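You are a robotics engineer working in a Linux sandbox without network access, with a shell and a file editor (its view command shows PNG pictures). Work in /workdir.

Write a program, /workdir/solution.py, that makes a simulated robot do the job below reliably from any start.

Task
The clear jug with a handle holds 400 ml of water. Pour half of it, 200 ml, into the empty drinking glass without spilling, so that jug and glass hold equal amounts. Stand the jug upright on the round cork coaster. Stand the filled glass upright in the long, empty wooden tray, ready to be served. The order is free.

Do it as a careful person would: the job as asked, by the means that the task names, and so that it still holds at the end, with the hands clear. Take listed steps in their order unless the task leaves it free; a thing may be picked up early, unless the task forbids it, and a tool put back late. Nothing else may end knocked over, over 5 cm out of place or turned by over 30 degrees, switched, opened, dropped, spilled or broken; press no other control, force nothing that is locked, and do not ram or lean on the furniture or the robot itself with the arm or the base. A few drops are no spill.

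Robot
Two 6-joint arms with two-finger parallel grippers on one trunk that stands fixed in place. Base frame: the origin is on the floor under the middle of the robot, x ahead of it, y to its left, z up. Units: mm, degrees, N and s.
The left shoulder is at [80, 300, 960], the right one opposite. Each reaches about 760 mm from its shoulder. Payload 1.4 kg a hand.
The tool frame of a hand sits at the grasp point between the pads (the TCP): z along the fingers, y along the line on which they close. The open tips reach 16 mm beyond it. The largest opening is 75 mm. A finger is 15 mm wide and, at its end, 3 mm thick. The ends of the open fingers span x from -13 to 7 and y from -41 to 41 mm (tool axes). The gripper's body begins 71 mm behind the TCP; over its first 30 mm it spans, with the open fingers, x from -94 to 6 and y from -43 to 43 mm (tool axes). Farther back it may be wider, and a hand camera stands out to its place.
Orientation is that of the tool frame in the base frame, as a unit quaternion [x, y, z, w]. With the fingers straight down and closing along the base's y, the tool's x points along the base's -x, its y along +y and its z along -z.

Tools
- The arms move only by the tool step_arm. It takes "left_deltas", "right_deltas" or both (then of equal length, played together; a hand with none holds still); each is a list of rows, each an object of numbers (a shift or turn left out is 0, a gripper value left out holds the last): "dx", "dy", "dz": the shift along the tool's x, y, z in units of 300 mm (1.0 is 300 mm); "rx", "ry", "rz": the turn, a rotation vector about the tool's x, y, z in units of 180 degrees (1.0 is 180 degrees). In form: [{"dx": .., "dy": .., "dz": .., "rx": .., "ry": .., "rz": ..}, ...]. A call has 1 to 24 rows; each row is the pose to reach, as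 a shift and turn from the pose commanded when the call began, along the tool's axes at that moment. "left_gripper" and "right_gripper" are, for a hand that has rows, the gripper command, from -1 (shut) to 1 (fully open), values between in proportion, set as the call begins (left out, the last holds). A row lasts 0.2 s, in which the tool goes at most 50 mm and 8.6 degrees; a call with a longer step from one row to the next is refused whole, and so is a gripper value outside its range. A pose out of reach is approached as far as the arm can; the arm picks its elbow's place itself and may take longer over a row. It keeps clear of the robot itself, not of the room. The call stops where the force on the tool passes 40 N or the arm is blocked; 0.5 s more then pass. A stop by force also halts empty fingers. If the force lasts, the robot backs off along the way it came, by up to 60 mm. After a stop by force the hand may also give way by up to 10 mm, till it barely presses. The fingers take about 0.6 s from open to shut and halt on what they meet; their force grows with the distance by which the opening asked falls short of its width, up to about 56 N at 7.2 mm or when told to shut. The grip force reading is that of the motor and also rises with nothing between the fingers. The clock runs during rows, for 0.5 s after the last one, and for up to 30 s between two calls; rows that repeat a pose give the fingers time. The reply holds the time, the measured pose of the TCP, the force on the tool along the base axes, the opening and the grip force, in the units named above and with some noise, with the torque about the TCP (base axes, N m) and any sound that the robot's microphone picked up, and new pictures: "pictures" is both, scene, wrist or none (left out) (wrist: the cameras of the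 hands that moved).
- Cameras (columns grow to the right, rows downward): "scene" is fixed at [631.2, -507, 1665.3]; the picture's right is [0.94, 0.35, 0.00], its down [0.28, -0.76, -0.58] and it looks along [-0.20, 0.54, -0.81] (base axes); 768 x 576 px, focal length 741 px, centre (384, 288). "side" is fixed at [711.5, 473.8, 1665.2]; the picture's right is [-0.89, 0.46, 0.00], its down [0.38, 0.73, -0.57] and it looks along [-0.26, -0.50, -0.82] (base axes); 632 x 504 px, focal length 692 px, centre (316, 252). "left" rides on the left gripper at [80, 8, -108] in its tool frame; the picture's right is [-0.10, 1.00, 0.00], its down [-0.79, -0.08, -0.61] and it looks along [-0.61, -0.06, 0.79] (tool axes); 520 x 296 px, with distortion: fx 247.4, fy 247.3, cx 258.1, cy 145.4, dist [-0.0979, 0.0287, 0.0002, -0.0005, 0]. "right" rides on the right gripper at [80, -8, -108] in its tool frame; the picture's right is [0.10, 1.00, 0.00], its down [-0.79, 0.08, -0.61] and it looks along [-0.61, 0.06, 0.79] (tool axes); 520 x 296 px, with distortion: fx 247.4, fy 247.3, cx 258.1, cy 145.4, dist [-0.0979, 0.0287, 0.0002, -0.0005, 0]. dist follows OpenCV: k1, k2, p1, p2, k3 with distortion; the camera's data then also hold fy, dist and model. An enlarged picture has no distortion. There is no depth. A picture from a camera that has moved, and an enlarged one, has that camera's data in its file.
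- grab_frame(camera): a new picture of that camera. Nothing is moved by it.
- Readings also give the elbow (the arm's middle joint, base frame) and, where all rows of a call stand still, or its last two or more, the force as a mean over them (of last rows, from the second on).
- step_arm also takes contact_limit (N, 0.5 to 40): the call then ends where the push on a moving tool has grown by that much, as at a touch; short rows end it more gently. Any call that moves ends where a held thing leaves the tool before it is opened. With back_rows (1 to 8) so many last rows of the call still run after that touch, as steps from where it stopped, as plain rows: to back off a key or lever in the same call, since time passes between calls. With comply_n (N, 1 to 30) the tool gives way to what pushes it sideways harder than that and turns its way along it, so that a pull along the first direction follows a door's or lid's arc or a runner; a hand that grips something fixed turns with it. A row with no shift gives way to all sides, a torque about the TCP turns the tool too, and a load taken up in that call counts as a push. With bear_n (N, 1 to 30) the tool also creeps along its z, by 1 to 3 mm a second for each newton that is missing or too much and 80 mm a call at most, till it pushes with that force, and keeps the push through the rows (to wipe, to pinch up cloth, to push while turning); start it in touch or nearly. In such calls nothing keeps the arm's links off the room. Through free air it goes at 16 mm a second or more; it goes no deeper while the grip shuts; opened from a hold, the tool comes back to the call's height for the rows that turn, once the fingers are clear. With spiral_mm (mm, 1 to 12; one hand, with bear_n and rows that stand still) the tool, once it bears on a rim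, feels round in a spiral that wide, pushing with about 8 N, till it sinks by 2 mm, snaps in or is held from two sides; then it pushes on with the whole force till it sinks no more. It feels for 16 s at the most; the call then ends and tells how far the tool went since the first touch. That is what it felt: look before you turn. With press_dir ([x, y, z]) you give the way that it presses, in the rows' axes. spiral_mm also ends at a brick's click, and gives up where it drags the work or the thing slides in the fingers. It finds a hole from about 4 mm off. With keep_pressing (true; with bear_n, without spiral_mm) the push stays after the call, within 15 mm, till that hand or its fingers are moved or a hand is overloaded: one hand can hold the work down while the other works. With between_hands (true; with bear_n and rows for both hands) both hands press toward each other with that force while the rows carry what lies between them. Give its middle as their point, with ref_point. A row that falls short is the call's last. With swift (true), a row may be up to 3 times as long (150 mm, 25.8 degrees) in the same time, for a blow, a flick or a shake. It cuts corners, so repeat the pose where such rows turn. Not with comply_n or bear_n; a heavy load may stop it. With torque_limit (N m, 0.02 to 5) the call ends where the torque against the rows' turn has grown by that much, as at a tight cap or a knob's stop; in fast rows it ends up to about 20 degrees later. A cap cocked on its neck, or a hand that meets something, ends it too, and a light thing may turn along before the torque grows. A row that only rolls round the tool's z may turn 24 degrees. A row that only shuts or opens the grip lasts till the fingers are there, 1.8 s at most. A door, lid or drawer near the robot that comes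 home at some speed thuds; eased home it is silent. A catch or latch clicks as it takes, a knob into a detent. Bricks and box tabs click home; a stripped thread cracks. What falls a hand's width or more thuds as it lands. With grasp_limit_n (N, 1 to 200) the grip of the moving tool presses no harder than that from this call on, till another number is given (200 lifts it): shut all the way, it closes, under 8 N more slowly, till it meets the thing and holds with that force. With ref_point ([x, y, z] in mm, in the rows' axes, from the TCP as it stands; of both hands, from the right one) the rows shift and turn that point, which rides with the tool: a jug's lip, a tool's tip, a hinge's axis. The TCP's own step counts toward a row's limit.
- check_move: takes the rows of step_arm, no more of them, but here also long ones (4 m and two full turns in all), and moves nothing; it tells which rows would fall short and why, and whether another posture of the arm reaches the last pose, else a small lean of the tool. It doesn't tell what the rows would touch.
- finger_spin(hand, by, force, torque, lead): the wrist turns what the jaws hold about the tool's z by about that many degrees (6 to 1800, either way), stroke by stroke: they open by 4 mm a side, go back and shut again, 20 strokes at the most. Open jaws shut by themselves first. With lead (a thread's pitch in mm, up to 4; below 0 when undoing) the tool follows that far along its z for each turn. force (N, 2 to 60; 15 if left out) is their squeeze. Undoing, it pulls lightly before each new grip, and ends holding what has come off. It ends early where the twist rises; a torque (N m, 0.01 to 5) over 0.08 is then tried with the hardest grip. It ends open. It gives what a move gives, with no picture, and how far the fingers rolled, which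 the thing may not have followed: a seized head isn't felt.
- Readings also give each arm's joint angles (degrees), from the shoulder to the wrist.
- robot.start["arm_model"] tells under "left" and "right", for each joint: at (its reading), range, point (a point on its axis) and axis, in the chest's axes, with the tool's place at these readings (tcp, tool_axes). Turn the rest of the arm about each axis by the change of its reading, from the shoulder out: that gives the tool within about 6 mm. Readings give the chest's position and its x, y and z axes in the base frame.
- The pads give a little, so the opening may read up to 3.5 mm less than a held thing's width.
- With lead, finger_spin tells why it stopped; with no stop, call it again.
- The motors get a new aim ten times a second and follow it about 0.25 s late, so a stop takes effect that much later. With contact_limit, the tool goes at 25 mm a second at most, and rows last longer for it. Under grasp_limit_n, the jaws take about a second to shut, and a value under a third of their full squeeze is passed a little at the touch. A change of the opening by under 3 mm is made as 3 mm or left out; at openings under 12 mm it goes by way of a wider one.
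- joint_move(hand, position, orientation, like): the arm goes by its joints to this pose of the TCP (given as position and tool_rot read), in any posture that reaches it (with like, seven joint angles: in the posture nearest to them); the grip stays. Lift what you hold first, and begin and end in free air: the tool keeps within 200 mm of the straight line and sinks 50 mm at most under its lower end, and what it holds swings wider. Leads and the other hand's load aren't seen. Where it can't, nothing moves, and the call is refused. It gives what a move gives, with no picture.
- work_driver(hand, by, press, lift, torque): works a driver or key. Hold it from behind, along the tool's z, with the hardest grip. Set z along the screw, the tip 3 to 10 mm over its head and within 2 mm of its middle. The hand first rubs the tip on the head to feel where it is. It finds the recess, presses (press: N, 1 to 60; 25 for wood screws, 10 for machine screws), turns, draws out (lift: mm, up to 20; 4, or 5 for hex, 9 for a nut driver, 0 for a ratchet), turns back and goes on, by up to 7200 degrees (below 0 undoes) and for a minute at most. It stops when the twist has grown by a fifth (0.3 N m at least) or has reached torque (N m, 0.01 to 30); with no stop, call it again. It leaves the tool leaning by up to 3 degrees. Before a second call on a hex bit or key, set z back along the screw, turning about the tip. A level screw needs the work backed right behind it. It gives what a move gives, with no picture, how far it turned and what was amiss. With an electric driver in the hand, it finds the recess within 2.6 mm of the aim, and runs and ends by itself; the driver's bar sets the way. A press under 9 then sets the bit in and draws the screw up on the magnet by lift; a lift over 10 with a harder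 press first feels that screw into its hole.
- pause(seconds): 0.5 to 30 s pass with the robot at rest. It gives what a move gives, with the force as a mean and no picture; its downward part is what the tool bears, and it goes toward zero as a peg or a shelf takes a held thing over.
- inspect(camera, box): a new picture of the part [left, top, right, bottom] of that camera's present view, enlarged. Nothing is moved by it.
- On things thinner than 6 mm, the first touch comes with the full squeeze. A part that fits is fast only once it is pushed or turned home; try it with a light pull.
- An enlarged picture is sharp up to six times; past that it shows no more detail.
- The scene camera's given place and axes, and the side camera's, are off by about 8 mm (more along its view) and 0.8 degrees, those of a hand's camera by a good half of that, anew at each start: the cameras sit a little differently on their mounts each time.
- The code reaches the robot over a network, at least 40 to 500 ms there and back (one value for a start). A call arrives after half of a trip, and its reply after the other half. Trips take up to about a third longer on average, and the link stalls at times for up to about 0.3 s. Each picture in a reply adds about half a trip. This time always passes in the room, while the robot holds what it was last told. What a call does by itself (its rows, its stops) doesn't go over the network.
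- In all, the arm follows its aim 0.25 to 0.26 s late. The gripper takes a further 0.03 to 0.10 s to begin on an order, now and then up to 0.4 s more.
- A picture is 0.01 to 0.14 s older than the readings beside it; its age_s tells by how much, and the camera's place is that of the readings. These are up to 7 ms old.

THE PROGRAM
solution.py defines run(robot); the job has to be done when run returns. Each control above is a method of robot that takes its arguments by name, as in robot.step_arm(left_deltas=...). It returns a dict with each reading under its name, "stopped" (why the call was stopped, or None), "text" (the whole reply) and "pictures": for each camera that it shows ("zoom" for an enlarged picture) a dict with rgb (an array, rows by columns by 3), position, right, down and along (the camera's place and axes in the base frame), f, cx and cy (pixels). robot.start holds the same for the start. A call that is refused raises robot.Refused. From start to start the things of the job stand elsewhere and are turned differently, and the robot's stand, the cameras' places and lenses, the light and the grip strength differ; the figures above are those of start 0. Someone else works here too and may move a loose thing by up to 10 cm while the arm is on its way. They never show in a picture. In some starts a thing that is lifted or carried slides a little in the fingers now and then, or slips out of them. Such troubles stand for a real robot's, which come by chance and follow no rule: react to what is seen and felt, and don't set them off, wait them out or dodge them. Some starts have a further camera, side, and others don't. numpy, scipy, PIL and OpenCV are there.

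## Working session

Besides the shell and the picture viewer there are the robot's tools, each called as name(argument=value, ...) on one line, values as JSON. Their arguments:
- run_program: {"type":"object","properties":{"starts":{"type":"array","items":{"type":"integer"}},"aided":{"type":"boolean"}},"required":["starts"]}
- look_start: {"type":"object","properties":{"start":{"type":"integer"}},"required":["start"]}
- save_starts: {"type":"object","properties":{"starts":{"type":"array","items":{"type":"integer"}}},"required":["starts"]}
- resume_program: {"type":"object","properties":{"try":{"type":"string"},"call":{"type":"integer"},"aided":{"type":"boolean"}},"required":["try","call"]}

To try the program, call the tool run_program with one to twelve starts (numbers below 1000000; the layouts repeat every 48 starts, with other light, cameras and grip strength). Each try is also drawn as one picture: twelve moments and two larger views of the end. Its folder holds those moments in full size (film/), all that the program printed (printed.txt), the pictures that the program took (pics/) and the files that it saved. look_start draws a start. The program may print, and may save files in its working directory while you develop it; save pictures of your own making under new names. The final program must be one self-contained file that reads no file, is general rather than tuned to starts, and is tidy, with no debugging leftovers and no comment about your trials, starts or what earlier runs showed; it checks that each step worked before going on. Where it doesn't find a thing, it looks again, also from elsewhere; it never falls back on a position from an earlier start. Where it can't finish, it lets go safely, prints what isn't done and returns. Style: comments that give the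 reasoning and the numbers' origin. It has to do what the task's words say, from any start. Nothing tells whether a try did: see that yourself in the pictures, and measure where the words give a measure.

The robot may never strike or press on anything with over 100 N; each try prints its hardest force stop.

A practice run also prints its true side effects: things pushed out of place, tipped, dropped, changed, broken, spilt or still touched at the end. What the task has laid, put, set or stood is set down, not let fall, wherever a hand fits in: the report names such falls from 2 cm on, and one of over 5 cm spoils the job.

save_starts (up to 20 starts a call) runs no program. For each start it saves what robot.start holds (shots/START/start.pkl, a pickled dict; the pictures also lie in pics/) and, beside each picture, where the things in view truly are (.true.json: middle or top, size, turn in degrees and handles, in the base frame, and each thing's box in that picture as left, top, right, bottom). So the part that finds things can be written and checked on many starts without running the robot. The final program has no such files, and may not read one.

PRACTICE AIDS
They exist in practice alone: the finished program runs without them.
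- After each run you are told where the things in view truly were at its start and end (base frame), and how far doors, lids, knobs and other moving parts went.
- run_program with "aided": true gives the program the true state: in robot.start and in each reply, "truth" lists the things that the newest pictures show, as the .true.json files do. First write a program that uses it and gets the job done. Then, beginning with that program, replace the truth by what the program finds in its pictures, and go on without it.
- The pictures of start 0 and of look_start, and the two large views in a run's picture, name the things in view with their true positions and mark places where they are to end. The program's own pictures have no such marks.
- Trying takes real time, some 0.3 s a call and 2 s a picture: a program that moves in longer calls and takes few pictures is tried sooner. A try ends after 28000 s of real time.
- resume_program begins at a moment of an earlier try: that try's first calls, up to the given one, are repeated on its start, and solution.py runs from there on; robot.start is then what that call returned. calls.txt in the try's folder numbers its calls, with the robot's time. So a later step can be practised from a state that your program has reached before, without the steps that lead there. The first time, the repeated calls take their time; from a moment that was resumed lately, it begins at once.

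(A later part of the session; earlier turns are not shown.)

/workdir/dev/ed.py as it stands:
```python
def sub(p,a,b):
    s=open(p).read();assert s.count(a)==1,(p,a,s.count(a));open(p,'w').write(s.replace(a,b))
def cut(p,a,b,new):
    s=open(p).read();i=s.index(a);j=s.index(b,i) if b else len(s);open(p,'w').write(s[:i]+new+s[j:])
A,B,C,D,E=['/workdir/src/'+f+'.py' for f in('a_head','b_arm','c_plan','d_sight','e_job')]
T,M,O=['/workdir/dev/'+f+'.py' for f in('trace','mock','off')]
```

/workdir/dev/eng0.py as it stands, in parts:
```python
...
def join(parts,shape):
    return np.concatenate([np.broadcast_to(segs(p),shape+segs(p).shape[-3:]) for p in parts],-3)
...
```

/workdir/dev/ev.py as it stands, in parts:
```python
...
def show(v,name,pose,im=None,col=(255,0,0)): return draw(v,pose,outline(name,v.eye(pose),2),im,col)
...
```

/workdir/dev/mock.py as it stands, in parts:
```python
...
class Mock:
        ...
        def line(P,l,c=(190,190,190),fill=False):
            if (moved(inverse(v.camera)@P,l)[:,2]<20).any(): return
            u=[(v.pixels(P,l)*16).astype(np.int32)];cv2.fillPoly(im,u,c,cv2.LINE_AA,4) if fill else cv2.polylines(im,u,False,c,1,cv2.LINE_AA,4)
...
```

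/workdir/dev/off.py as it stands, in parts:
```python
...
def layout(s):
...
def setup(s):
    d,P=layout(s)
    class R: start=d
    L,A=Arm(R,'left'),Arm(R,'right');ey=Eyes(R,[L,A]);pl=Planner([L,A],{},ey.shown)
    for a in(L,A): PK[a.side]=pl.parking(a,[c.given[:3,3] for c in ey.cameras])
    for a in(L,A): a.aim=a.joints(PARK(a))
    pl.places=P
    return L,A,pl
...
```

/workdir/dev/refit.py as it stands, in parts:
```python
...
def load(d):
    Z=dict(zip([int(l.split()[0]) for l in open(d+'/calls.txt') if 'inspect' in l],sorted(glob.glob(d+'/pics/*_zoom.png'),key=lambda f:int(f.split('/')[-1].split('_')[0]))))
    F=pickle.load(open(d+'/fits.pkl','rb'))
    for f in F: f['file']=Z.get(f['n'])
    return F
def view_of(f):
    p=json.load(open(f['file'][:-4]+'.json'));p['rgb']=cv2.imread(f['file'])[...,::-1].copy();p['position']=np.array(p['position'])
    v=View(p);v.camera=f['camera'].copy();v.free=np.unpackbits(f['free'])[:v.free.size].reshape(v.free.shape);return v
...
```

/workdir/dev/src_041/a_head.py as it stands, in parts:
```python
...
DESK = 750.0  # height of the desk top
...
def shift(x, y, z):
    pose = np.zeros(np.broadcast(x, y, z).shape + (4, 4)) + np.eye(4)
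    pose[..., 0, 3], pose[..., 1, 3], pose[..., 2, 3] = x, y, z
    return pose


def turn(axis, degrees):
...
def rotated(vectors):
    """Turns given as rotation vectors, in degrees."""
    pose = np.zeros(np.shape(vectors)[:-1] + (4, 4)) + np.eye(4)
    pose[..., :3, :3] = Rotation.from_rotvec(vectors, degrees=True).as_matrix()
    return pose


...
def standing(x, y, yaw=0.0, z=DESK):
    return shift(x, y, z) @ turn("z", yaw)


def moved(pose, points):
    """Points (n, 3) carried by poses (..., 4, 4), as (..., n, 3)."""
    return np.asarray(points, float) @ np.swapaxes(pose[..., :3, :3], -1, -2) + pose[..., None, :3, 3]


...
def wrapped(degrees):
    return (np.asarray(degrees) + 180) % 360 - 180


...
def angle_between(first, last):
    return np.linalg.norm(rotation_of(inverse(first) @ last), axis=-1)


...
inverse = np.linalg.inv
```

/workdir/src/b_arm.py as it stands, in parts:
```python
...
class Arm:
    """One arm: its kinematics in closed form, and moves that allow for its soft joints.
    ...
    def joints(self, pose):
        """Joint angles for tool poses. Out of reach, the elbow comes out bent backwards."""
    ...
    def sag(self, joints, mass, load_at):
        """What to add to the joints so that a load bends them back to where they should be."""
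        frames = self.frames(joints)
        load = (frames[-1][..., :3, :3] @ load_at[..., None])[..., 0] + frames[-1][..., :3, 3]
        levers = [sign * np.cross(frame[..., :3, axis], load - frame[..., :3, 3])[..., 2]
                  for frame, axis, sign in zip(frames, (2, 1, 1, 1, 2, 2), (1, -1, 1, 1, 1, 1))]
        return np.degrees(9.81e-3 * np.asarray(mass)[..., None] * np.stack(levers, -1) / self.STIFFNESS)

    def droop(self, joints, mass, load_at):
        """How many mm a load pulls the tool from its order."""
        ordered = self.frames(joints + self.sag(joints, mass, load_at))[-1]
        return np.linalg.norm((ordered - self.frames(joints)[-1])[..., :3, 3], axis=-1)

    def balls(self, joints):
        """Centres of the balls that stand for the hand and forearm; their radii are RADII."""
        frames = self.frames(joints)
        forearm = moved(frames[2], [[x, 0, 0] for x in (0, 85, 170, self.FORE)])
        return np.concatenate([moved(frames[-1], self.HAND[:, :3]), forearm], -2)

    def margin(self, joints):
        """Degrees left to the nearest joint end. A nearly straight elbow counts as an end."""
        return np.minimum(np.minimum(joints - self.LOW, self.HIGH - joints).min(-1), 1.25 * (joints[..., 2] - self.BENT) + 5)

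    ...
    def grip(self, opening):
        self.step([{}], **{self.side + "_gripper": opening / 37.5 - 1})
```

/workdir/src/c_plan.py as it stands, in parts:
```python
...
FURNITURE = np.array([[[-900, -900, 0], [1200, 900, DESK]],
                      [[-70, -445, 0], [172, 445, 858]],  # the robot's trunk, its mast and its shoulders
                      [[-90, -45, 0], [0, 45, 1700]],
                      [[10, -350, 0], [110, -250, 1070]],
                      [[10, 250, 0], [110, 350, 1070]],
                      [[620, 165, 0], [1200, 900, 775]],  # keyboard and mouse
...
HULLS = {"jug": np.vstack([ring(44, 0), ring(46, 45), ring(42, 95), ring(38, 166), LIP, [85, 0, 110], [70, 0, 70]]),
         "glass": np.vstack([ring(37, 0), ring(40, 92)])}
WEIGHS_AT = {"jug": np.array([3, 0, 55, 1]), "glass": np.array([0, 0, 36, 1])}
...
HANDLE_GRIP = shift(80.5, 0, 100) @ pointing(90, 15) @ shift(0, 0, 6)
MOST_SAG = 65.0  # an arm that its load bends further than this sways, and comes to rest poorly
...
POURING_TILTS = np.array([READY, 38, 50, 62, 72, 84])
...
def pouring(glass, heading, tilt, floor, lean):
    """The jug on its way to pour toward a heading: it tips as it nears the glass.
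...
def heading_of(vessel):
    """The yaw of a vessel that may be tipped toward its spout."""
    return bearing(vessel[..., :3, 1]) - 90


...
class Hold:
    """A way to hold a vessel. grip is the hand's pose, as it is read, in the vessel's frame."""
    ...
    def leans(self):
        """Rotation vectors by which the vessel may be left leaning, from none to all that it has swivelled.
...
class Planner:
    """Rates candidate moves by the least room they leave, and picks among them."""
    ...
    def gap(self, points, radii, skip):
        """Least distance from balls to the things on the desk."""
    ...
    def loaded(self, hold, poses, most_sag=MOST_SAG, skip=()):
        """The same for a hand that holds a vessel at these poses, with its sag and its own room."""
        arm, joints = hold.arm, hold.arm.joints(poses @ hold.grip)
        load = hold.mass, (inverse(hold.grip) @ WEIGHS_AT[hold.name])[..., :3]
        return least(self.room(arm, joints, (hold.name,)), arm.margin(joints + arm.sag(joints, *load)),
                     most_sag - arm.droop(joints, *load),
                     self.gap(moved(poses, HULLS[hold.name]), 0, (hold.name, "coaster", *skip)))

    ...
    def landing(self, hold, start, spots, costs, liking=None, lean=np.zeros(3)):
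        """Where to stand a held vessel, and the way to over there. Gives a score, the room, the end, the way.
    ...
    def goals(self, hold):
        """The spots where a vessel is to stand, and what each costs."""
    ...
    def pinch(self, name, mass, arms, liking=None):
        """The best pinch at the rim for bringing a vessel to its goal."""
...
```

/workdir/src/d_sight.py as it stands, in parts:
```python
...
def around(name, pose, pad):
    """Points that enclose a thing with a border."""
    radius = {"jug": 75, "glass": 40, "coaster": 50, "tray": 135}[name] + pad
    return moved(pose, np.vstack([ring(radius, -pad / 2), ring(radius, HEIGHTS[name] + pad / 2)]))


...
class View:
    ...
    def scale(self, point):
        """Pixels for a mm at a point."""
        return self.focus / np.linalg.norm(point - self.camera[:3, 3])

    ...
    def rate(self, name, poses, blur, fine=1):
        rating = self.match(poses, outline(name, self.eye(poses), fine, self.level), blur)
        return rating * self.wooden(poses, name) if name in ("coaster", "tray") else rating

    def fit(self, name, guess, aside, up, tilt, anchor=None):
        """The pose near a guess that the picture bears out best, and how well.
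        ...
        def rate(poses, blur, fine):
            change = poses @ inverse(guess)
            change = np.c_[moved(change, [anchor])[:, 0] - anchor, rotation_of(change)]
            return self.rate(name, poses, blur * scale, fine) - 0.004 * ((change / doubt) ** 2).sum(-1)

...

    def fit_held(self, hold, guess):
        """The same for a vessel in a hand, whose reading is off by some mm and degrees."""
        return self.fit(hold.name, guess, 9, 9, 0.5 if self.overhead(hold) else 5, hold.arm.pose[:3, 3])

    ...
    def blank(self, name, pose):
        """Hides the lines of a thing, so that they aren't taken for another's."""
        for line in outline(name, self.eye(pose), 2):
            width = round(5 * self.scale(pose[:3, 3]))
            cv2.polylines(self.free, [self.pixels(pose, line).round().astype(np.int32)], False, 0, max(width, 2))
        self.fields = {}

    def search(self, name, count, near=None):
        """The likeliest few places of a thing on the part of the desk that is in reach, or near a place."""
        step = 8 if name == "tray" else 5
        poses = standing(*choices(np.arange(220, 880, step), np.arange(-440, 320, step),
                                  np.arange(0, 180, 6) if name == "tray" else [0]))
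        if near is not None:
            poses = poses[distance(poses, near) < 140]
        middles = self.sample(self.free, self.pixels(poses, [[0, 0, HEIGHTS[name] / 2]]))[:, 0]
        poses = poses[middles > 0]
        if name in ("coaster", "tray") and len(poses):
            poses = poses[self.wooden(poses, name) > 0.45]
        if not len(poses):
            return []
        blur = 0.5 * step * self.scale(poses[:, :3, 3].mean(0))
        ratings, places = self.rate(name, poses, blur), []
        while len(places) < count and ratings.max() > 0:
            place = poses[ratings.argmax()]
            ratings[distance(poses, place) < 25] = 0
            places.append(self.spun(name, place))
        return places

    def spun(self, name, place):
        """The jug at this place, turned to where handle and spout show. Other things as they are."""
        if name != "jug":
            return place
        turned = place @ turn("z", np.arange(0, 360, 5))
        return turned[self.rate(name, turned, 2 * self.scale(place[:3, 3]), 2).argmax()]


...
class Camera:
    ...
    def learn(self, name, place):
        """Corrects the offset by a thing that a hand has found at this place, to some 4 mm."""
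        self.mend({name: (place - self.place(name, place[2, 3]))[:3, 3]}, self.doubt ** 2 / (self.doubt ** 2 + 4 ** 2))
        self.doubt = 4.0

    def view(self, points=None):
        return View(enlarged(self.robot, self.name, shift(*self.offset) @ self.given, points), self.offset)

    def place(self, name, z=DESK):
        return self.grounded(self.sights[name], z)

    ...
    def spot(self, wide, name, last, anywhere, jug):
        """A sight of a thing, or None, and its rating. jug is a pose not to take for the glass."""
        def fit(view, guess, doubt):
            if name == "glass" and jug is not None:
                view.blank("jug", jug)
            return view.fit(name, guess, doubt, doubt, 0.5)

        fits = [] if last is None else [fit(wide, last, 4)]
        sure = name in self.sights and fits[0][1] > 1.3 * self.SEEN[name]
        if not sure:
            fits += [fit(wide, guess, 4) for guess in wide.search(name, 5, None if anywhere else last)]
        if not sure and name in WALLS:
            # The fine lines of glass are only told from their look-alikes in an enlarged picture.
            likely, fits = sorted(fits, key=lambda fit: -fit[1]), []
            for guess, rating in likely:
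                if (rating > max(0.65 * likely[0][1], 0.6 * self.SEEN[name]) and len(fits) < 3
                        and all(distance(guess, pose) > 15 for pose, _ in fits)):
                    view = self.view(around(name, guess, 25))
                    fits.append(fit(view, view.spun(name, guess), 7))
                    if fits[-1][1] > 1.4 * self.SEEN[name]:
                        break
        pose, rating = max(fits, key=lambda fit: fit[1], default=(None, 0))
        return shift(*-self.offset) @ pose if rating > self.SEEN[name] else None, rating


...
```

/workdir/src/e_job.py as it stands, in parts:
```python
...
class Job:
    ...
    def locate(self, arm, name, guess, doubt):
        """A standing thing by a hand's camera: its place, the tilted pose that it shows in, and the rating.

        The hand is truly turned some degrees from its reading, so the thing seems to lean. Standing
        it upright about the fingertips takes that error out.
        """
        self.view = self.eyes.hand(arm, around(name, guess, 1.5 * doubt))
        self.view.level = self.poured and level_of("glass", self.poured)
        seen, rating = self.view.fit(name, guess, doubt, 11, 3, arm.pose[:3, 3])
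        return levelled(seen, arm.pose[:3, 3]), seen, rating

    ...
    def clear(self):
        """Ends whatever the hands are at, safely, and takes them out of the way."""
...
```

```bash
cd /workdir/dev; cat > t_room.py <<'E'
exec(open('/workdir/dev/off.py').read().split("if __name__")[0])
np.set_printoptions(precision=0,suppress=True,linewidth=200,legacy='1.25')
def parts(pl,hold,poses,skip=()):
    arm=hold.arm;j=arm.joints(poses@hold.grip);load=hold.mass,(inverse(hold.grip)@WEIGHS_AT[hold.name])[:3]
    b=arm.balls(j)
    return dict(joints=j,margin=arm.margin(j),mload=arm.margin(j+arm.sag(j,*load)),sag=MOST_SAG-arm.droop(j,*load),furn=np.array([(np.linalg.norm(b-b.clip(*box),axis=-1)-Arm.RADII).min(-1) for box in FURNITURE[:5]]).T,gap=pl.gap(b,Arm.RADII,(hold.name,)),own=pl.gap(moved(poses,HULLS[hold.name]),0,(hold.name,'coaster',*skip)))
if __name__=='__main__':
    L,A,pl=setup(25);P=pl.places;P['jug']=standing(*P['coaster'][:2,3],-60,756)
    print({k:v[:2,3].round() for k,v in P.items()},heading_of(P['tray']))
    for arm in (L,A):
        try: g=pl.pinch('glass',.42,[arm])
        except Trouble as e: print(e);continue
        sc,room,end,way=pl.landing(g,P['glass'],*pl.goals(g));print(arm.side,sc,room,end[:3,3],(inverse(P['tray'])@end)[:2,3],np.degrees(np.arcsin(-g.grip[2,2])))
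        print(parts(pl,g,np.array([way[-1],end]),['tray']))
    L,A,pl=setup(23);P=pl.places;J=P.pop('jug')
    for slid in([0,0,0],[2,-1,-7],[18,1,-11],[2,-1,7]):
        H=Hold(A,'jug',0.72,HANDLE_GRIP,J,True);H.grip=rotated(np.array(slid,float))@HANDLE_GRIP
        H.grip=shift(*HANDLE_GRIP[:3,3])@rotated(np.array(slid,float))@shift(*-HANDLE_GRIP[:3,3])@HANDLE_GRIP
        hd=np.arange(0,360,3)
        for fl in (42,68):
          for lean in H.leans()[::2,0]:
            poses=pouring(P['glass'],hd[:,None],POURING_TILTS,DESK+fl,lean);r=pl.loaded(H,poses).min(-1);k=r.argmax();print(slid,fl,'lean %.0f'%lean,hd[k],r[max(0,k-4):k+5])
        if slid[0]==2: print(parts(pl,H,poses[k]))
E
python t_room.py
```

```text
{'jug': array([ 403., -203.]), 'glass': array([532.,  30.]), 'coaster': array([ 403., -203.]), 'tray': array([756., -88.])} -256.0
there is no way to carry the glass by its rim
right 22.508308500894984 9.911608636634845 [744. -91. 754.] [ 0. 12.] 26.000000000000004
{'joints': array([[ 17.,  23.,  28.,  23., -15.,   8.],
       [ 17.,  19.,  33.,  13., -15.,   8.]]), 'margin': array([12., 19.]), 'mload': array([10., 17.]), 'sag': array([11., 10.]), 'furn': array([[ 95., 197., 306., 151., 461.],
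       [ 37., 187., 310., 157., 462.]]), 'gap': array([89., 38.]), 'own': array([273., 273.])}
[0, 0, 0] 42 lean -0 96 [-5. -3. -0.  4.  8.  5.  3.  2.  1.]
[0, 0, 0] 42 lean -0 96 [-5. -3. -0.  4.  8.  5.  3.  2.  1.]
[0, 0, 0] 42 lean -0 96 [-5. -3. -0.  4.  8.  5.  3.  2.  1.]
[0, 0, 0] 68 lean -0 93 [5. 4. 4. 5. 8. 6. 4. 2. 0.]
[0, 0, 0] 68 lean -0 93 [5. 4. 4. 5. 8. 6. 4. 2. 0.]
[0, 0, 0] 68 lean -0 93 [5. 4. 4. 5. 8. 6. 4. 2. 0.]
[2, -1, -7] 42 lean -0 186 [-7. -5. -5. -5. -5. -5. -5. -6. -8.]
[2, -1, -7] 42 lean -1 186 [-7. -6. -5. -4. -4. -4. -5. -6. -7.]
[2, -1, -7] 42 lean -2 186 [-8. -6. -5. -4. -4. -4. -4. -5. -6.]
[2, -1, -7] 68 lean -0 186 [-7. -5. -5. -5. -5. -5. -5. -6. -8.]
[2, -1, -7] 68 lean -1 186 [-7. -6. -5. -4. -4. -4. -5. -6. -7.]
[2, -1, -7] 68 lean -2 186 [-8. -6. -5. -4. -4. -4. -4. -5. -6.]
{'joints': array([[ 17.,  45.,  66.,   4.,  64., -49.],
       [ 18.,  52.,  81., -13.,  62., -53.],
       [ 19.,  56.,  94., -29.,  61., -58.],
       [ 19.,  55., 101., -44.,  60., -64.],
       [ 20.,  53., 107., -58.,  59., -68.],
       [ 21.,  54., 113., -69.,  59., -74.]]), 'margin': array([24., 26., 27., 28., 16.,  5.]), 'mload': array([22., 24., 26., 22.,  8., -4.]), 'sag': array([15., 10.,  6.,  2.,  0., -1.]), 'furn': array([[126., 249., 271., 115., 465.],
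       [141., 258., 256., 106., 467.],
       [151., 236., 245., 102., 444.],
       [156., 207., 245., 102., 432.],
       [157., 176., 247., 104., 421.],
       [162., 154., 242., 102., 408.]]), 'gap': array([129., 133., 116., 100.,  83.,  88.]), 'own': array([35., 36., 34., 31., 20., 20.])}
[18, 1, -11] 42 lean -0 159 [-22. -22. -21. -21. -21. -21. -21. -22. -23.]
[18, 1, -11] 42 lean -9 168 [-19. -19. -18. -18. -18. -18. -18. -19. -20.]
[18, 1, -11] 42 lean -18 177 [-17. -16. -16. -16. -15. -16. -16. -16. -17.]
[18, 1, -11] 68 lean -0 159 [-22. -22. -21. -21. -21. -21. -21. -22. -23.]
[18, 1, -11] 68 lean -9 168 [-19. -19. -18. -18. -18. -18. -18. -19. -20.]
[18, 1, -11] 68 lean -18 177 [-17. -16. -16. -16. -15. -16. -16. -16. -17.]
[2, -1, 7] 42 lean -0 96 [-12. -10.  -6.  -1.   3.   2.   1.   0.   0.]
[2, -1, 7] 42 lean -1 96 [-10.  -8.  -5.   0.   4.   2.   1.   1.   0.]
[2, -1, 7] 42 lean -2 96 [-8. -7. -3.  1.  4.  3.  2.  1.  1.]
[2, -1, 7] 68 lean -0 93 [-0. -1. -0.  1.  4.  2.  0. -1. -1.]
[2, -1, 7] 68 lean -1 93 [ 2.  1.  2.  3.  4.  2.  1. -0. -1.]
[2, -1, 7] 68 lean -2 90 [2. 5. 4. 4. 5. 5. 3. 1. 0.]
{'joints': array([[ 29., 108., 143., -16., -28., -18.],
       [ 37., 103., 138., -14., -40., -27.],
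       [ 45.,  96., 132., -14., -50., -35.],
       [ 49.,  88., 130., -18., -57., -45.],
       [ 52.,  81., 127., -23., -62., -54.],
       [ 55.,  77., 122., -23., -68., -66.]]), 'margin': array([18., 23., 29., 31., 26., 20.]), 'mload': array([20., 25., 30., 29., 23., 17.]), 'sag': array([ 7., 18., 28., 35., 40., 43.]), 'furn': array([[140.,  81., 210.,   5., 421.],
       [162.,  94., 197.,  18., 380.],
       [176., 104., 182.,  36., 338.],
       [181., 110., 172.,  52., 311.],
       [172., 113., 164.,  60., 289.],
       [185., 124., 155.,  71., 263.]]), 'gap': array([143., 139., 122., 107.,  90.,  96.]), 'own': array([64., 64., 48., 43., 20., 20.])}
```

```bash
cd /workdir/dev; cat > t_map.py <<'E'
exec(open('/workdir/dev/off.py').read().split("if __name__")[0])
np.set_printoptions(precision=0,suppress=True,linewidth=250,legacy='1.25')
print(sorted([tuple(layout(s)[1]['glass'][:2,3].round().astype(int).tolist())+(s,) for s in range(36)]))
L,A,pl=setup(23);P=pl.places;J=P['jug'];P.clear()
H=Hold(A,'jug',0.72,HANDLE_GRIP,J,True);hd=np.arange(0,360,3)
ys=np.arange(-300,200,30);print('   ',*['%7d'%y for y in ys])
for x in range(300,720,30):
    row=[]
    for y in ys:
        P['glass']=standing(x,y);r=np.array([pl.loaded(H,pouring(P['glass'],hd[:,None],POURING_TILTS,DESK+fl,0)).min(-1) for fl in(42,68)]).max(0)
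        row.append('%3d/%3d'%(r.max(),hd[r.argmax()]))
    print(x,*row)
E
python t_map.py
```

```text
[(296, 102, 9), (304, 115, 20), (341, 86, 22), (357, 136, 19), (359, 103, 7), (361, -77, 12), (369, 53, 8), (388, 160, 35), (393, -22, 23), (393, 69, 32), (399, 128, 10), (400, 184, 1), (406, 70, 27), (409, 125, 15), (425, 66, 26), (433, 23, 2), (435, 112, 33), (437, 26, 5), (448, 106, 29), (449, 45, 13), (450, 36, 24), (461, -2, 34), (470, 27, 18), (472, 74, 17), (474, 66, 30), (479, 34, 6), (485, 48, 21), (485, 93, 0), (511, 70, 11), (511, 177, 16), (527, 21, 4), (532, 30, 25), (534, -16, 31), (542, 123, 14), (564, -18, 28), (577, -17, 3)]
       -300    -270    -240    -210    -180    -150    -120     -90     -60     -30       0      30      60      90     120     150     180
300   0/153   3/159   5/162   8/165   8/171   8/177   9/183  10/189  10/192  10/198   9/204   7/210   5/ 99  14/105  14/108  15/108  14/108
330   8/147   8/153   8/159   8/165   9/171   9/177   9/180  10/186  10/192   9/198   8/204   5/207  12/ 99  14/102  13/105  14/105  14/105
360   9/147   9/153   9/159   9/165   9/168  10/174  10/180  10/186   9/192   8/198   5/201  10/ 99  14/ 99  15/ 99  13/ 99  13/102  13/102
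390  10/147  10/153  10/159  10/162  10/168  10/174   9/180   8/186   7/192   5/ 96  11/ 93  15/ 93  13/ 93  14/ 96  13/ 96  12/ 99  12/ 99
420  10/150  10/156   9/159   9/165   9/171   9/177   8/183   6/186   9/ 87  14/ 84  15/ 87  14/ 90  13/ 90  14/ 93  13/ 93  11/ 96  11/ 96
450   8/156   9/159   8/165   8/168   8/174   6/177   9/ 78  14/ 78  14/ 81  14/ 81  15/ 84  14/ 87  13/ 87  13/ 90  13/ 90  11/ 90  11/ 93
480   6/156   6/ 60   9/ 63  10/ 63  13/ 66  14/ 69  14/ 72  14/ 75  14/ 78  13/ 78  14/ 81  13/ 84  13/ 84  12/ 87  12/ 87  10/ 87  10/ 90
510  15/ 48  14/ 51  14/ 57  14/ 60  15/ 63  15/ 66  15/ 69  14/ 72  14/ 75  13/ 75  14/ 78  13/ 81  12/ 81  12/ 84  11/ 84  10/ 84   9/ 87
540  14/ 48  15/ 51  15/ 54  14/ 57  14/ 60  14/ 63  14/ 66  14/ 69  14/ 72  12/ 75  13/ 75  12/ 78  11/ 78  11/ 81  11/ 81   9/ 81   8/ 84
570  14/ 45  13/ 48  13/ 54  13/ 57  13/ 60  13/ 63  13/ 63  13/ 66  13/ 69  12/ 72  12/ 72  12/ 75  10/ 75  10/ 78  10/ 78   7/ 81  -2/ 90
600  14/ 45  14/ 48  14/ 51  14/ 54  13/ 57  13/ 60  12/ 63  12/ 63  12/ 66  12/ 69  10/ 69  11/ 72   9/ 72   9/ 75   6/ 78  -3/ 87 -13/ 96
630  12/ 42  12/ 45  12/ 48  12/ 51  12/ 54  12/ 57  12/ 60  11/ 63  11/ 63  11/ 66   9/ 69  10/ 69   8/ 72   1/ 78  -5/ 84 -17/ 96 -29/108
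660  12/ 42  12/ 45  12/ 48  11/ 51  11/ 54  10/ 54  11/ 57  11/ 60   9/ 63  10/ 63   8/ 66   6/ 69  -2/ 75  -9/ 84 -21/ 96 -32/108 -53/120
690  10/ 42  10/ 42  10/ 45  11/ 48  11/ 51   9/ 54   9/ 54  10/ 57   8/ 60   5/ 63  -1/ 69  -8/ 78 -17/ 87 -28/ 99 -36/114 -63/117 -95/120
```

```bash
cd /workdir/dev; time python off.py
```

```text
0 h-499 [p45 r24 lift26 sw-80] h23 pour 87 42 r12 w0.99/1.00 a30 back r23 lift42 sw70 serve l p35 r18 lift62 sw20 [-12   0] pk50,-50 routes [8, 9, 19] t7
1 h9 [p45 r29 lift26 sw40] h23 pour 96 42 r11 w1.00/1.00 a30 back r23 lift42 sw70 serve l p42 r22 lift62 sw0 [0 0] pk50,-50 routes [8, 19, 25] t5
2 h-350 [p52 r28 lift26 sw-60] h23 pour 87 42 r14 w1.00/1.00 a30 back r15 lift42 sw70 serve l p35 r15 lift62 sw0 [12  0] pk50,-50 routes [8, 9, 18] t6
3 h-194 [p45 r26 lift26 sw170] h22 pour 72 42 r12 w0.98/0.99 a40 back r21 lift42 sw80 serve r p26 r9 lift62 sw20 [60  0] pk50,-50 routes [8, 12, 15] t6
4 h-770 [p45 r30 lift26 sw-80] h23 pour 78 42 r13 w0.99/1.00 a30 back r23 lift42 sw70 serve l p30 r12 lift62 sw30 [36  0] pk50,-50 routes [8, 8, 12] t4
5 h-471 [p45 r30 lift26 sw150] h-44 [p45 r27 lift26 sw40] h18 pour 90 42 r12 w1.00/1.00 a30 back r11 lift42 sw80 serve l p42 r21 lift62 sw0 [-24   0] pk50,-50 routes [8, 13, 19] t8
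6 h-555 [p52 r30 lift26 sw-120] h23 pour 84 42 r14 w1.00/1.00 a30 back r23 lift42 sw70 serve r p35 r15 lift62 sw-20 [0 0] pk50,-50 routes [8, 16, 18] t6
7 h-377 [p45 r15 lift26 sw160] h20 pour 99 42 r14 w0.99/1.00 a20 back r17 lift42 sw60 serve l p42 r19 lift62 sw0 [12  0] pk50,-50 routes [7, 8, 15] t6
8 h-202 [p52 r24 lift26 sw140] h23 pour 96 42 r15 w1.00/1.00 a30 back r23 lift42 sw30 serve l p42 r20 lift62 sw0 [12  0] pk50,-50 routes [8, 16, 17] t5
9 h12 pour 108 42 r14 w0.99/1.00 a-14 back r12 lift42 sw40 serve r p30 r17 lift62 sw-70 [0 0] pk75,-125 routes [8, 15, 15] t3
10 h-681 [p45 r30 lift26 sw-110] h23 pour 96 42 r14 w1.00/1.00 a30 back r23 lift42 sw40 serve l p20 r11 lift62 sw59 [-12 -12] pk50,-50 routes [8, 10, 11] t5
11 h-169 [p60 r30 lift26 sw-60] h22 pour 81 42 r12 w0.99/1.00 a30 back r17 lift42 sw60 serve r p26 r11 lift62 sw-59 [72  0] pk50,-50 routes [8, 15, 18] t6
12 h-83 [p52 r24 lift26 sw-30] h18 pour 186 42 r8 w0.99/1.00 a-14 back r13 lift42 sw-50 serve l p35 r16 lift62 sw0 [-24   0] pk50,-50 routes [8, 15, 18] t7
13 h-572 [p45 r24 lift26 sw110] h17 pour 87 42 r14 w1.00/1.00 a30 back r23 lift42 sw-20 serve l p35 r14 lift62 sw20 [-36   0] pk50,-50 routes [2, 8, 11] t4
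14 h-7 [p60 r28 lift26 sw30] h23 pour 81 42 r11 w0.99/1.00 a30 back r23 lift42 sw60 serve r p26 r14 lift62 sw0 [0 0] pk50,-50 routes [8, 15, 18] t5
15 h-70 [p45 r28 lift26 sw0] h16 pour 96 42 r13 w1.00/1.00 a30 back r23 lift42 sw-20 serve l p42 r21 lift62 sw0 [12  0] pk50,-50 routes [8, 17, 19] t5
16 h-336 [p52 r26 lift26 sw-60] h18 pour 87 42 r9 w0.99/1.00 a30 back r19 lift42 sw70 serve l p35 r16 lift62 sw0 [0 0] pk50,-50 routes [8, 13, 18] t7
17 h-648 [p52 r18 lift26 sw-110] h19 pour 87 42 r13 w0.99/1.00 a30 back r23 lift42 sw60 serve l p42 r21 lift62 sw0 [-24   0] pk50,-50 routes [8, 10, 15] t5
18 h0 [p60 r30 lift26 sw70] h23 pour 84 42 r14 w0.99/1.00 a30 back r18 lift42 sw90 serve r p35 r19 lift62 sw0 [0 0] pk50,-50 routes [8, 18, 20] t7
19 h17 pour 102 42 r13 w1.00/1.00 a20 back r22 lift42 sw40 serve l p35 r16 lift62 sw50 [36  0] pk50,-50 routes [8, 16, 22] t3
20 h0 [p52 r26 lift26 sw40] h23 pour 108 42 r14 w0.99/1.00 a-14 back r16 lift42 sw40 serve l p42 r22 lift62 sw30 [0 0] pk50,-50 routes [8, 16, 16] t6
21 h16 pour 84 42 r14 w0.99/1.00 a30 back r22 lift42 sw80 serve l p35 r16 lift62 sw-10 [0 0] pk50,-50 routes [8, 14, 28] t3
22 h-390 [p40 r20 lift26 sw150] h16 pour 102 42 r14 w0.99/1.00 a-14 back r21 lift42 sw40 serve l p42 r16 lift62 sw20 [48  0] pk50,-50 routes [3, 8, 13] t4
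23 h-49 [p52 r24 lift26 sw110] h23 pour 96 42 r7 w1.00/1.00 a30 back r15 lift42 sw30 serve l p42 r19 lift62 sw0 [0 0] pk50,-50 routes [8, 17, 17] t6
24 h-31 [p52 r22 lift26 sw130] h17 pour 90 42 r11 w1.00/1.00 a30 back r17 lift42 sw50 serve l p42 r19 lift62 sw-10 [-12   0] pk50,-50 routes [8, 14, 18] t7
25 h-617 [p52 r17 lift26 sw-130] h20 pour 78 42 r13 w0.99/1.00 a30 back r23 lift42 sw60 serve r p26 r9 lift62 sw-59 [ 0 12] pk50,-50 routes [8, 10, 10] t5
26 h-492 [p45 r20 lift26 sw-150] h16 pour 90 42 r14 w1.00/1.00 a30 back r23 lift42 sw40 serve r p26 r12 lift62 sw0 [0 0] pk50,-50 routes [8, 12, 15] t5
27 h-52 [p45 r29 lift26 sw150] h23 pour 93 42 r15 w1.00/1.00 a30 back r16 lift42 sw70 serve l p42 r22 lift62 sw0 [0 0] pk50,-50 routes [8, 19, 21] t5
28 h-55 [p60 r26 lift26 sw130] h21 pour 72 42 r13 w0.99/0.99 a40 back r20 lift42 sw70 serve l p23 r10 lift62 sw-40 [-72   0] pk50,-50 routes [7, 8, 18] t5
29 h-145 [p45 r29 lift26 sw150] h18 pour 90 42 r13 w0.99/1.00 a30 back r18 lift42 sw80 serve l p35 r21 lift62 sw30 [0 0] pk50,-50 routes [8, 15, 19] t5
30 h17 pour 87 42 r12 w0.99/1.00 a30 back r19 lift42 sw70 serve r p50 r22 lift62 sw0 [0 0] pk50,-50 routes [8, 23, 27] t3
31 h5 [p45 r26 lift26 sw30] h19 pour 75 42 r14 w0.99/1.00 a30 back r17 lift42 sw70 serve r p35 r17 lift62 sw10 [0 0] pk50,-50 routes [8, 18, 18] t6
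32 h15 pour 93 42 r13 w0.99/1.00 a30 back r11 lift42 sw60 serve l p42 r22 lift62 sw10 [0 0] pk50,-50 routes [8, 23, 28] t3
33 h11 pour 93 42 r12 w0.99/1.00 a30 back r23 lift42 sw60 serve l p35 r16 lift62 sw0 [0 0] pk50,-50 routes [8, 13, 28] t3
34 h-311 [p45 r16 lift26 sw-20] h13 pour 84 42 r14 w0.99/1.00 a30 back r21 lift42 sw70 serve l p42 r21 lift62 sw0 [-24   0] pk50,-50 routes [8, 9, 17] t4
35 h-4 [p45 r27 lift26 sw20] h23 pour 99 42 r13 w1.00/1.00 a30 back r23 lift42 sw30 serve l p42 r22 lift62 sw0 [0 0] pk50,-50 routes [8, 17, 18] t4
real	3m4.717s
user	3m0.158s
sys	0m2.351s
```

```bash
cd /workdir; python - <<'E'
exec(open('dev/ed.py').read())
sub(D,'''    def fit_held(self, hold, guess):
''','''    def fit_standing(self, name, guess, *doubts):
        """The same for a thing that may be turned any way. The jug's handle only shows once its body is in place."""
        pose, rating = self.fit(name, guess, *doubts)
        by = wrapped(heading_of(self.spun(name, pose, 1)) - heading_of(pose))
        if abs(by) > 7:
            again = self.fit(name, guess @ turn("z", heading_of(pose) + by - heading_of(guess)), *doubts)
            return max((pose, rating), again, key=lambda fit: fit[1])
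        return pose, rating

    def fit_held(self, hold, guess):
''')
sub(D,'''            places.append(self.spun(name, place))
        return places

    def spun(self, name, place):
        """The jug at this place, turned to where handle and spout show. Other things as they are."""
        if name != "jug":
            return place
        turned = place @ turn("z", np.arange(0, 360, 5))
        return turned[self.rate(name, turned, 2 * self.scale(place[:3, 3]), 2).argmax()]
''','''            places.append(self.spun(name, place, 2))
        return places

    def spun(self, name, place, blur):
        """The jug at this place, turned to where handle and spout show, to blur mm. Other things as they are."""
        if name != "jug":
            return place
        turned = place @ turn("z", np.arange(0, 360, 2 * blur))
        return turned[self.rate(name, turned, blur * self.scale(place[:3, 3]), 2).argmax()]
''')
sub(D,'''            return view.fit(name, guess, doubt, doubt, 0.5)
''','''            return view.fit_standing(name, guess, doubt, doubt, 0.5)
''')
sub(D,'view.spun(name, guess), 7))','view.spun(name, guess, 2), 7))')
sub(D,'''        self.doubt = 4.0
''','''        self.sights[name] = self.sights[name] @ turn("z", heading_of(place) - heading_of(self.sights[name]))
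        self.doubt = 4.0
''')
sub(E,'seen, rating = self.view.fit(name, guess, doubt, 11, 3, arm.pose[:3, 3])','seen, rating = self.view.fit_standing(name, guess, doubt, 11, 3, arm.pose[:3, 3])')
E
cat > dev/t_yaw2.py <<'E'
exec(open('/workdir/dev/refit.py').read())
import time
for d in sorted(glob.glob('/workdir/runs/03[3-6]*'))[int(sys.argv[1])::2]+sorted(glob.glob('/workdir/runs/04[15-9]*'))[int(sys.argv[1])::2]:
    try: F=load(d)
    except Exception as e: continue
    out=[];cnt={}
    for f in F:
        if f['name']!='jug' or f['rating']<0.18: continue
        t=[t for t in f['truth'] if t['name']=='water jug' and 'centre' in t]
        if not t or t[0]['tilt']>1 or t[0]['centre'][2]>842: continue
        a=f['args'];kind={18:'F',9:'c',7:'z',4:'w'}.get(a[0])
        if kind is None or a[2]==5 or (kind=='c' and a[2]!=3): continue
        axis=np.array(t[0]['centre'][:2])-17.5*np.array([np.cos(np.radians(t[0]['yaw'])),np.sin(np.radians(t[0]['yaw']))])
        if np.linalg.norm(f['pose'][:2,3]-axis)>45: continue
        e=wrapped(heading_of(f['pose'])-t[0]['yaw']);cnt[kind]=cnt.get(kind,0)+1
        v=view_of(f);by=wrapped(heading_of(v.spun('jug',f['pose'],1))-heading_of(f['pose']))
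        if abs(by)>7:
            g=f['guess'];p,r=v.fit('jug',g@turn('z',heading_of(f['pose'])+by-heading_of(g)),*a)
            out.append('%s%d:%.0f(%.2f)%s%.0f(%.2f)'%(kind,f['n'],e,f['rating'],'>' if r>f['rating'] else '/',wrapped(heading_of(p)-t[0]['yaw']),r))
        elif abs(e)>7: out.append('%s%d:%.0f(%.2f)!'%(kind,f['n'],e,f['rating']))
    print(d[14:],cnt,*out,flush=True)
E
(python dev/t_yaw2.py 0 > /tmp/y0 & python dev/t_yaw2.py 1 > /tmp/y1; wait); cat /tmp/y0 /tmp/y1
```

```text
033_start0 {'w': 32, 'F': 2, 'c': 3} w23:171(0.19)! w49:-70(0.30)>2(0.41) w188:-13(0.25)!
033_start4 {'w': 39, 'F': 2, 'c': 4} w7:111(0.32)! w11:147(0.20)! w18:146(0.30)! w20:147(0.20)! w206:20(0.20)! w220:45(0.28)! w225:46(0.20)! w237:45(0.29)! w249:45(0.28)! w249:-29(0.26)!
033_start8 {'w': 34, 'F': 5, 'c': 9} w8:-11(0.29)!
036_start12 {'w': 38, 'z': 12, 'F': 3, 'c': 6} w7:145(0.39)>3(0.44) w53:-168(0.26)! w97:120(0.39)! w260:176(0.33)! w260:108(0.36)! w316:2(0.27)>175(0.30) w316:175(0.25)! z319:-177(0.33)>-1(0.35)
036_start9 {'w': 39, 'z': 8, 'F': 3, 'c': 6} w7:39(0.25)! w7:33(0.31)! w9:2(0.54)>-165(0.55) z15:-167(0.48)>-0(0.62) w33:8(0.18)>129(0.23) w206:-14(0.44)! w206:14(0.20)>-75(0.32) w210:1(0.25)>-74(0.27) w210:8(0.34)! w258:-113(0.29)>-1(0.40) w258:20(0.31)! w261:8(0.34)>166(0.38) w261:167(0.38)! w313:-125(0.25)! w313:-9(0.38)>1(0.42) w313:128(0.26)! w316:8(0.37)! w316:11(0.39)! w396:9(0.36)! w396:9(0.34)!
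041_start10 {'w': 38, 'z': 8, 'F': 2, 'c': 3} w21:-83(0.19)! w218:-24(0.27)! w219:-54(0.46)>0(0.52)
041_start16 {'w': 24, 'z': 6, 'F': 2, 'c': 3} w7:165(0.24)! z10:93(0.38)>-1(0.50) w62:-21(0.24)! w228:-32(0.29)!
041_start28 {'w': 30, 'z': 6, 'F': 2, 'c': 3} w8:147(0.30)>128(0.33) w80:-18(0.34)!
045_start0 {'w': 37, 'z': 19, 'F': 3, 'c': 4} w266:-16(0.30)>-1(0.39) w267:-13(0.20)>-3(0.31) w274:-109(0.32)! w281:-109(0.30)! w322:75(0.28)>-3(0.31)
045_start18 {'w': 19, 'z': 5, 'F': 4, 'c': 6} w7:-162(0.58)>146(0.60) z9:-33(0.49)>-0(0.62) c21:-27(0.26)! c24:-32(0.33)! c27:-35(0.33)! w28:-38(0.50)>-1(0.56) w38:-33(0.54)>-1(0.61) w39:-19(0.33)>-0(0.45) F43:-18(0.51)>-1(0.64) w44:-34(0.50)>-1(0.61) c48:-25(0.30)! w49:-33(0.52)>-2(0.61) w59:-33(0.52)>-2(0.62) w60:-19(0.34)>0(0.45) F64:-25(0.48)>-2(0.60) w65:-33(0.51)>-1(0.62) c69:-32(0.27)>-0(0.35) w70:-33(0.52)>-1(0.60) w80:-33(0.52)>-2(0.62) w81:-19(0.34)>-0(0.45) F85:-20(0.49)>-2(0.64) w86:-40(0.50)>-1(0.60) c90:-28(0.29)>-5(0.31) w91:-33(0.52)>-1(0.60)
045_start25 {'w': 64, 'z': 20, 'F': 2, 'c': 4} w8:-101(0.27)! w8:151(0.26)! w65:-64(0.30)>-1(0.39) w352:86(0.33)>-4(0.35) w400:88(0.33)>-50(0.35) w449:11(0.35)>-49(0.37) w498:11(0.36)>-46(0.36) w543:11(0.35)>-48(0.36) w603:11(0.35)!
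033_start2 {'w': 15, 'F': 3, 'c': 6} w18:105(0.25)!
033_start7 {'w': 16, 'F': 2, 'c': 4} c23:2(0.34)>120(0.36)
033_start9 {'w': 79, 'F': 14, 'c': 20} w7:-141(0.19)! w8:-166(0.56)! w162:2(0.24)>-123(0.29) w162:-136(0.29)! w162:-71(0.22)! w164:-137(0.18)! w180:2(0.44)>48(0.45) w248:30(0.25)! w336:0(0.18)>-63(0.23) w336:45(0.21)! w350:2(0.29)>128(0.34) w350:128(0.33)>-124(0.36) w350:130(0.28)! w353:-125(0.34)>-138(0.34) w354:46(0.18)! w428:83(0.31)! w428:-69(0.30)! w431:78(0.25)! w432:-69(0.23)! w528:-3(0.50)>43(0.52) w605:0(0.22)>-71(0.32) w605:-83(0.20)! w609:115(0.22)>-72(0.24) w620:0(0.25)>-130(0.28) w620:-130(0.28)! w620:-122(0.20)! w623:-119(0.27)>-134(0.27) w696:-17(0.21)! w696:-123(0.27)! w708:-1(0.47)>-31(0.49) w779:-0(0.21)>122(0.26) w779:31(0.23)! w791:-1(0.55)>-30(0.55) w862:-99(0.26)! w873:5(0.23)>-76(0.28) w873:-76(0.29)! w873:-131(0.23)! w875:-59(0.20)! w885:-3(0.18)>91(0.20) w885:91(0.21)! w888:-120(0.21)! w964:-64(0.23)! w1049:-4(0.18)>125(0.23) w1049:-131(0.19)! w1137:-10(0.19)>121(0.24) w1149:1(0.35)>-130(0.41) w1149:-123(0.37)>-123(0.37) w1149:-131(0.22)! w1151:-126(0.34)>-138(0.34) w1226:-6(0.19)>127(0.28) w1226:36(0.21)>-63(0.24) w1238:-1(0.45)/-138(0.44)
036_start10 {'w': 54, 'z': 10, 'F': 2, 'c': 5} w97:119(0.38)>-1(0.52) w251:-52(0.40)! w349:-50(0.47)>5(0.54)
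036_start2 {'w': 23, 'z': 5, 'F': 2, 'c': 3} w57:144(0.25)! w217:-19(0.44)>1(0.60) w219:18(0.37)!
041_start11 {'w': 38, 'z': 16, 'F': 2, 'c': 4} w71:-174(0.27)! w81:-167(0.31)! z84:150(0.22)! w283:85(0.34)! w288:159(0.32)! w300:138(0.30)>159(0.32) w315:130(0.24)>17(0.30) w336:130(0.23)>17(0.30)
041_start25 {'w': 37, 'z': 9, 'F': 2, 'c': 3} w8:-101(0.27)! w8:151(0.26)! w65:-7(0.35)! w81:-157(0.22)>-1(0.34) w222:166(0.33)>19(0.40)
041_start3 {'w': 49, 'z': 12, 'F': 4, 'c': 5} z10:-32(0.43)>1(0.60) w79:178(0.23)! w80:170(0.26)! w166:-73(0.33)>-8(0.43) w166:123(0.26)>-7(0.36) w167:-60(0.35)>11(0.48) w167:120(0.40)! w220:171(0.21)! w221:12(0.25)! w431:169(0.38)>1(0.47) w431:-41(0.28)! w476:15(0.21)!
045_start10 {'w': 31, 'z': 8, 'F': 2, 'c': 3} w21:-84(0.19)! w82:-147(0.21)! w219:-54(0.40)>1(0.50)
045_start23 {'w': 37, 'z': 11, 'F': 5, 'c': 7} w61:-137(0.20)>-22(0.24) w174:-17(0.23)! w175:95(0.34)! w187:-15(0.27)! w221:-24(0.25)/103(0.24)
045_start28 {'w': 25, 'z': 6, 'F': 2, 'c': 3} w8:147(0.30)>127(0.33) w73:-16(0.30)!
```

```bash
cd /workdir; python - <<'E'
exec(open('dev/ed.py').read())
cut(D,'    def fit_standing(','    def fit_held(','''    def fit_standing(self, name, guess, *doubts):
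        """The same for a thing that may be turned any way. The jug's handle only shows once its body is in place."""
        pose, rating = self.fit(name, guess, *doubts)
        turned = self.spun(name, pose, 1)
        if angle_between(pose, turned) > 7:
            other = self.fit(name, guess @ turn("z", heading_of(turned) - heading_of(guess)), *doubts)
            # The true handle adds about 0.1 to the rating; a stray line that looks like it, a few hundredths.
            if other[1] > rating + 0.04:
                return other
        return pose, rating

''')
sub(D,'''        def fit(view, guess, doubt):
            if name == "glass" and jug is not None:
                view.blank("jug", jug)
            return view.fit_standing(name, guess, doubt, doubt, 0.5)

        fits = [] if last is None else [fit(wide, last, 4)]
''','''        def blanked(view):
            if name == "glass" and jug is not None:
                view.blank("jug", jug)
            return view

        wide = blanked(wide)
        fits = [] if last is None else [wide.fit(name, last, 4, 4, 0.5)]
''')
sub(D,'fits += [fit(wide, guess, 4) for guess','fits += [wide.fit(name, guess, 4, 4, 0.5) for guess')
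sub(D,'''                    view = self.view(around(name, guess, 25))
                    fits.append(fit(view, view.spun(name, guess, 2), 7))
''','''                    view = blanked(self.view(around(name, guess, 25)))
                    fits.append(view.fit_standing(name, view.spun(name, guess, 2), 7, 7, 0.5))
''')
E
sed -n '/def spot/,/^class Eyes/p' src/d_sight.py; grep -n "12" runs/036_start12/printed.txt | head; dev/sum.sh runs/036_start12; grep -E "mouth|FILL" runs/036_start12/log.txt | head
```

```text
    def spot(self, wide, name, last, anywhere, jug):
        """A sight of a thing, or None, and its rating. jug is a pose not to take for the glass."""
        def blanked(view):
            if name == "glass" and jug is not None:
                view.blank("jug", jug)
            return view

        wide = blanked(wide)
        fits = [] if last is None else [wide.fit(name, last, 4, 4, 0.5)]
        sure = name in self.sights and fits[0][1] > 1.3 * self.SEEN[name]
        if not sure:
            fits += [wide.fit(name, guess, 4, 4, 0.5) for guess in wide.search(name, 5, None if anywhere else last)]
        if not sure and name in WALLS:
            # The fine lines of glass are only told from their look-alikes in an enlarged picture.
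            likely, fits = sorted(fits, key=lambda fit: -fit[1]), []
            for guess, rating in likely:
                if (rating > max(0.65 * likely[0][1], 0.6 * self.SEEN[name]) and len(fits) < 3
                        and all(distance(guess, pose) > 15 for pose, _ in fits)):
                    view = blanked(self.view(around(name, guess, 25)))
                    fits.append(view.fit_standing(name, view.spun(name, guess, 2), 7, 7, 0.5))
                    if fits[-1][1] > 1.4 * self.SEEN[name]:
                        break
        pose, rating = max(fits, key=lambda fit: fit[1], default=(None, 0))
        return shift(*-self.offset) @ pose if rating > self.SEEN[name] else None, rating


class Eyes:
== runs/036_start12
23: TAKE jug right pitch 52 |38: took 5.8 |43: !! STOP row 8 (right hand): the held thing left the tool |45: TROUBLE the right arm stopped: stopped in row 8 (right hand): the he |59: TAKE jug right pitch 52 |71: took 6.3 |110: TAKE jug right handle |123: took 15.5 |143: FILL |273: TAKE glass right pitch 35 |293: took 7.0 |
348 338.3 SURVEYED off goal 2 0 fills [397. 395. 411.] poured 196
143 162.7 FILL
147 166.5   mouth lip [ 29.   1. 163.] miss 5 tilt 37.2/38.0 lean -0 slid [ 6.  2. -3.]
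151 169.5   mouth lip [  8.  -5. 143.] miss 9 tilt 47.7/48.0 lean -0 slid [ 5.  1. -3.]
155 172.4   mouth lip [  4.   4. 128.] miss 8 tilt 57.3/56.0 lean -2 slid [ 6.  2. -3.]
158 174.5   mouth lip [ 14.  -1. 131.] miss 5 tilt 54.6/56.0 lean -0 slid [ 5.  1. -3.]
161 174.5   mouth lip [ 13.  -0. 132.] miss 4 tilt 54.2/56.0 lean -0 slid [ 5.  0. -3.]
164 176.7   mouth lip [ 11.   1. 122.] miss 2 tilt 59.6/58.0 lean -0 slid [ 6.  1. -3.]
167 178.4   mouth lip [ 14.  -3. 116.] miss 5 tilt 61.2/60.0 lean -0 slid [ 5.  1. -2.]
170 179.9   mouth lip [ 13.  -2. 112.] miss 4 tilt 62.5/61.1 lean -0 slid [ 5.  1. -3.]
173 181.6   mouth lip [ 13.  -3. 111.] miss 4 tilt 63.6/62.2 lean -0 slid [ 5.  1. -3.]
```

```bash
cd /workdir/dev; cat > t_serve.py <<'E'
exec(open('/workdir/dev/t_room.py').read().split("if __name__=='__main__':\n    L,A")[0])
rnd=np.random.default_rng(1)
import itertools
for s in map(int,sys.argv[1:]):
    L,A,pl=setup(s);P=pl.places;P['jug']=standing(*P['coaster'][:2,3],-60,756);G=P['glass'];line=[]
    for ms in(65,72):
        Planner.loaded.__defaults__=(ms,());MOST_SAG=ms
        P['glass']=G;g=pl.pinch('glass',.42,[L,A]);del P['glass'];g0=g.grip
        sc,room,end,way=pl.landing(g,G,*pl.goals(g));p=parts(pl,g,np.array([way[-1],end]),['tray']);R=[];rnd=np.random.default_rng(1)
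        for _ in range(14):
            g.grip=g0@shift(*rnd.normal(0,4,3))@rotated(rnd.normal(0,2.5,3));R.append(pl.landing(g,G,*pl.goals(g))[1])
        line.append('%s p%.0f r%.0f elb%.0f sag%.0f %s'%(g.arm.side[0],np.degrees(np.arcsin(-g0[2,2])),room,p['joints'][:,2].min(),ms-p['sag'].min(),np.sort(R)[[0,1,2,7]].round().astype(int)))
    print(s,P['tray'][:2,3].round(),' | '.join(line),flush=True)
E
(python t_serve.py 3 4 10 11 25 26 > /tmp/s0 & python t_serve.py 28 13 14 2 6 22 > /tmp/s1; wait); cat /tmp/s0 /tmp/s1; python - <<'E'
exec(open('/workdir/dev/off.py').read().split("if __name__")[0])
print(sorted([tuple(layout(s)[1]['tray'][:2,3].round().astype(int).tolist())+(int(wrapped(2*heading_of(layout(s)[1]['tray']))/2),s,) for s in range(36)]))
E
```

```text
3 [756. -71.] r p26 r10 elb29 sag55 [10 10 10 11] | r p26 r12 elb29 sag55 [11 11 12 13]
4 [734.  18.] l p30 r12 elb30 sag53 [12 12 12 13] | l p30 r20 elb37 sag52 [16 18 18 20]
10 [771. 129.] l p20 r12 elb31 sag53 [ 8  8  9 10] | l p23 r13 elb30 sag57 [ 1  7  7 11]
11 [752.  29.] r p26 r11 elb31 sag54 [10 11 11 11] | r p26 r16 elb32 sag55 [10 10 13 15]
25 [756. -88.] r p26 r10 elb28 sag55 [-4  5  5  8] | r p20 r14 elb32 sag58 [10 11 12 14]
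26 [ 738. -111.] r p26 r12 elb35 sag53 [12 12 12 13] | r p26 r19 elb35 sag53 [12 13 17 18]
28 [757. -27.] l p23 r10 elb28 sag54 [ 9  9  9 10] | l p23 r16 elb33 sag56 [12 12 12 14]
13 [742. 140.] l p35 r15 elb32 sag47 [12 12 14 16] | l p26 r22 elb38 sag49 [17 18 20 22]
14 [700. -17.] r p26 r15 elb31 sag50 [12 13 13 14] | r p26 r20 elb37 sag52 [16 18 19 20]
2 [700.  49.] l p35 r16 elb32 sag49 [14 14 14 17] | l p30 r21 elb39 sag51 [19 19 20 21]
6 [699. -85.] r p35 r17 elb32 sag47 [12 12 12 15] | r p30 r22 elb38 sag49 [17 18 18 20]
22 [716.  63.] l p42 r17 elb33 sag44 [14 15 17 19] | l p35 r20 elb35 sag49 [19 19 20 22]
[(614, 83, 4, 1), (628, 36, -25, 20), (631, 14, -13, 35), (632, 15, -88, 27), (638, -102, -13, 30), (640, 102, 17, 32), (650, 7, -2, 8), (652, 7, -19, 24), (655, 40, -28, 23), (667, 41, -2, 7), (671, -60, -68, 18), (672, -34, -75, 9), (672, 70, -3, 15), (675, 38, -30, 34), (678, 58, -5, 5), (685, 33, 56, 21), (686, 40, 64, 33), (687, 135, 49, 29), (691, 0, -1, 12), (691, 91, 1, 17), (696, 103, -87, 16), (699, -85, 85, 6), (700, -17, -88, 14), (700, 49, -71, 2), (710, 123, -10, 0), (714, -139, 80, 31), (716, 63, -2, 22), (719, 33, -3, 19), (734, 18, 10, 4), (738, -111, -72, 26), (742, 140, 14, 13), (752, 29, 62, 11), (756, -88, -76, 25), (756, -71, 88, 3), (757, -27, -67, 28), (771, 129, 88, 10)]
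```

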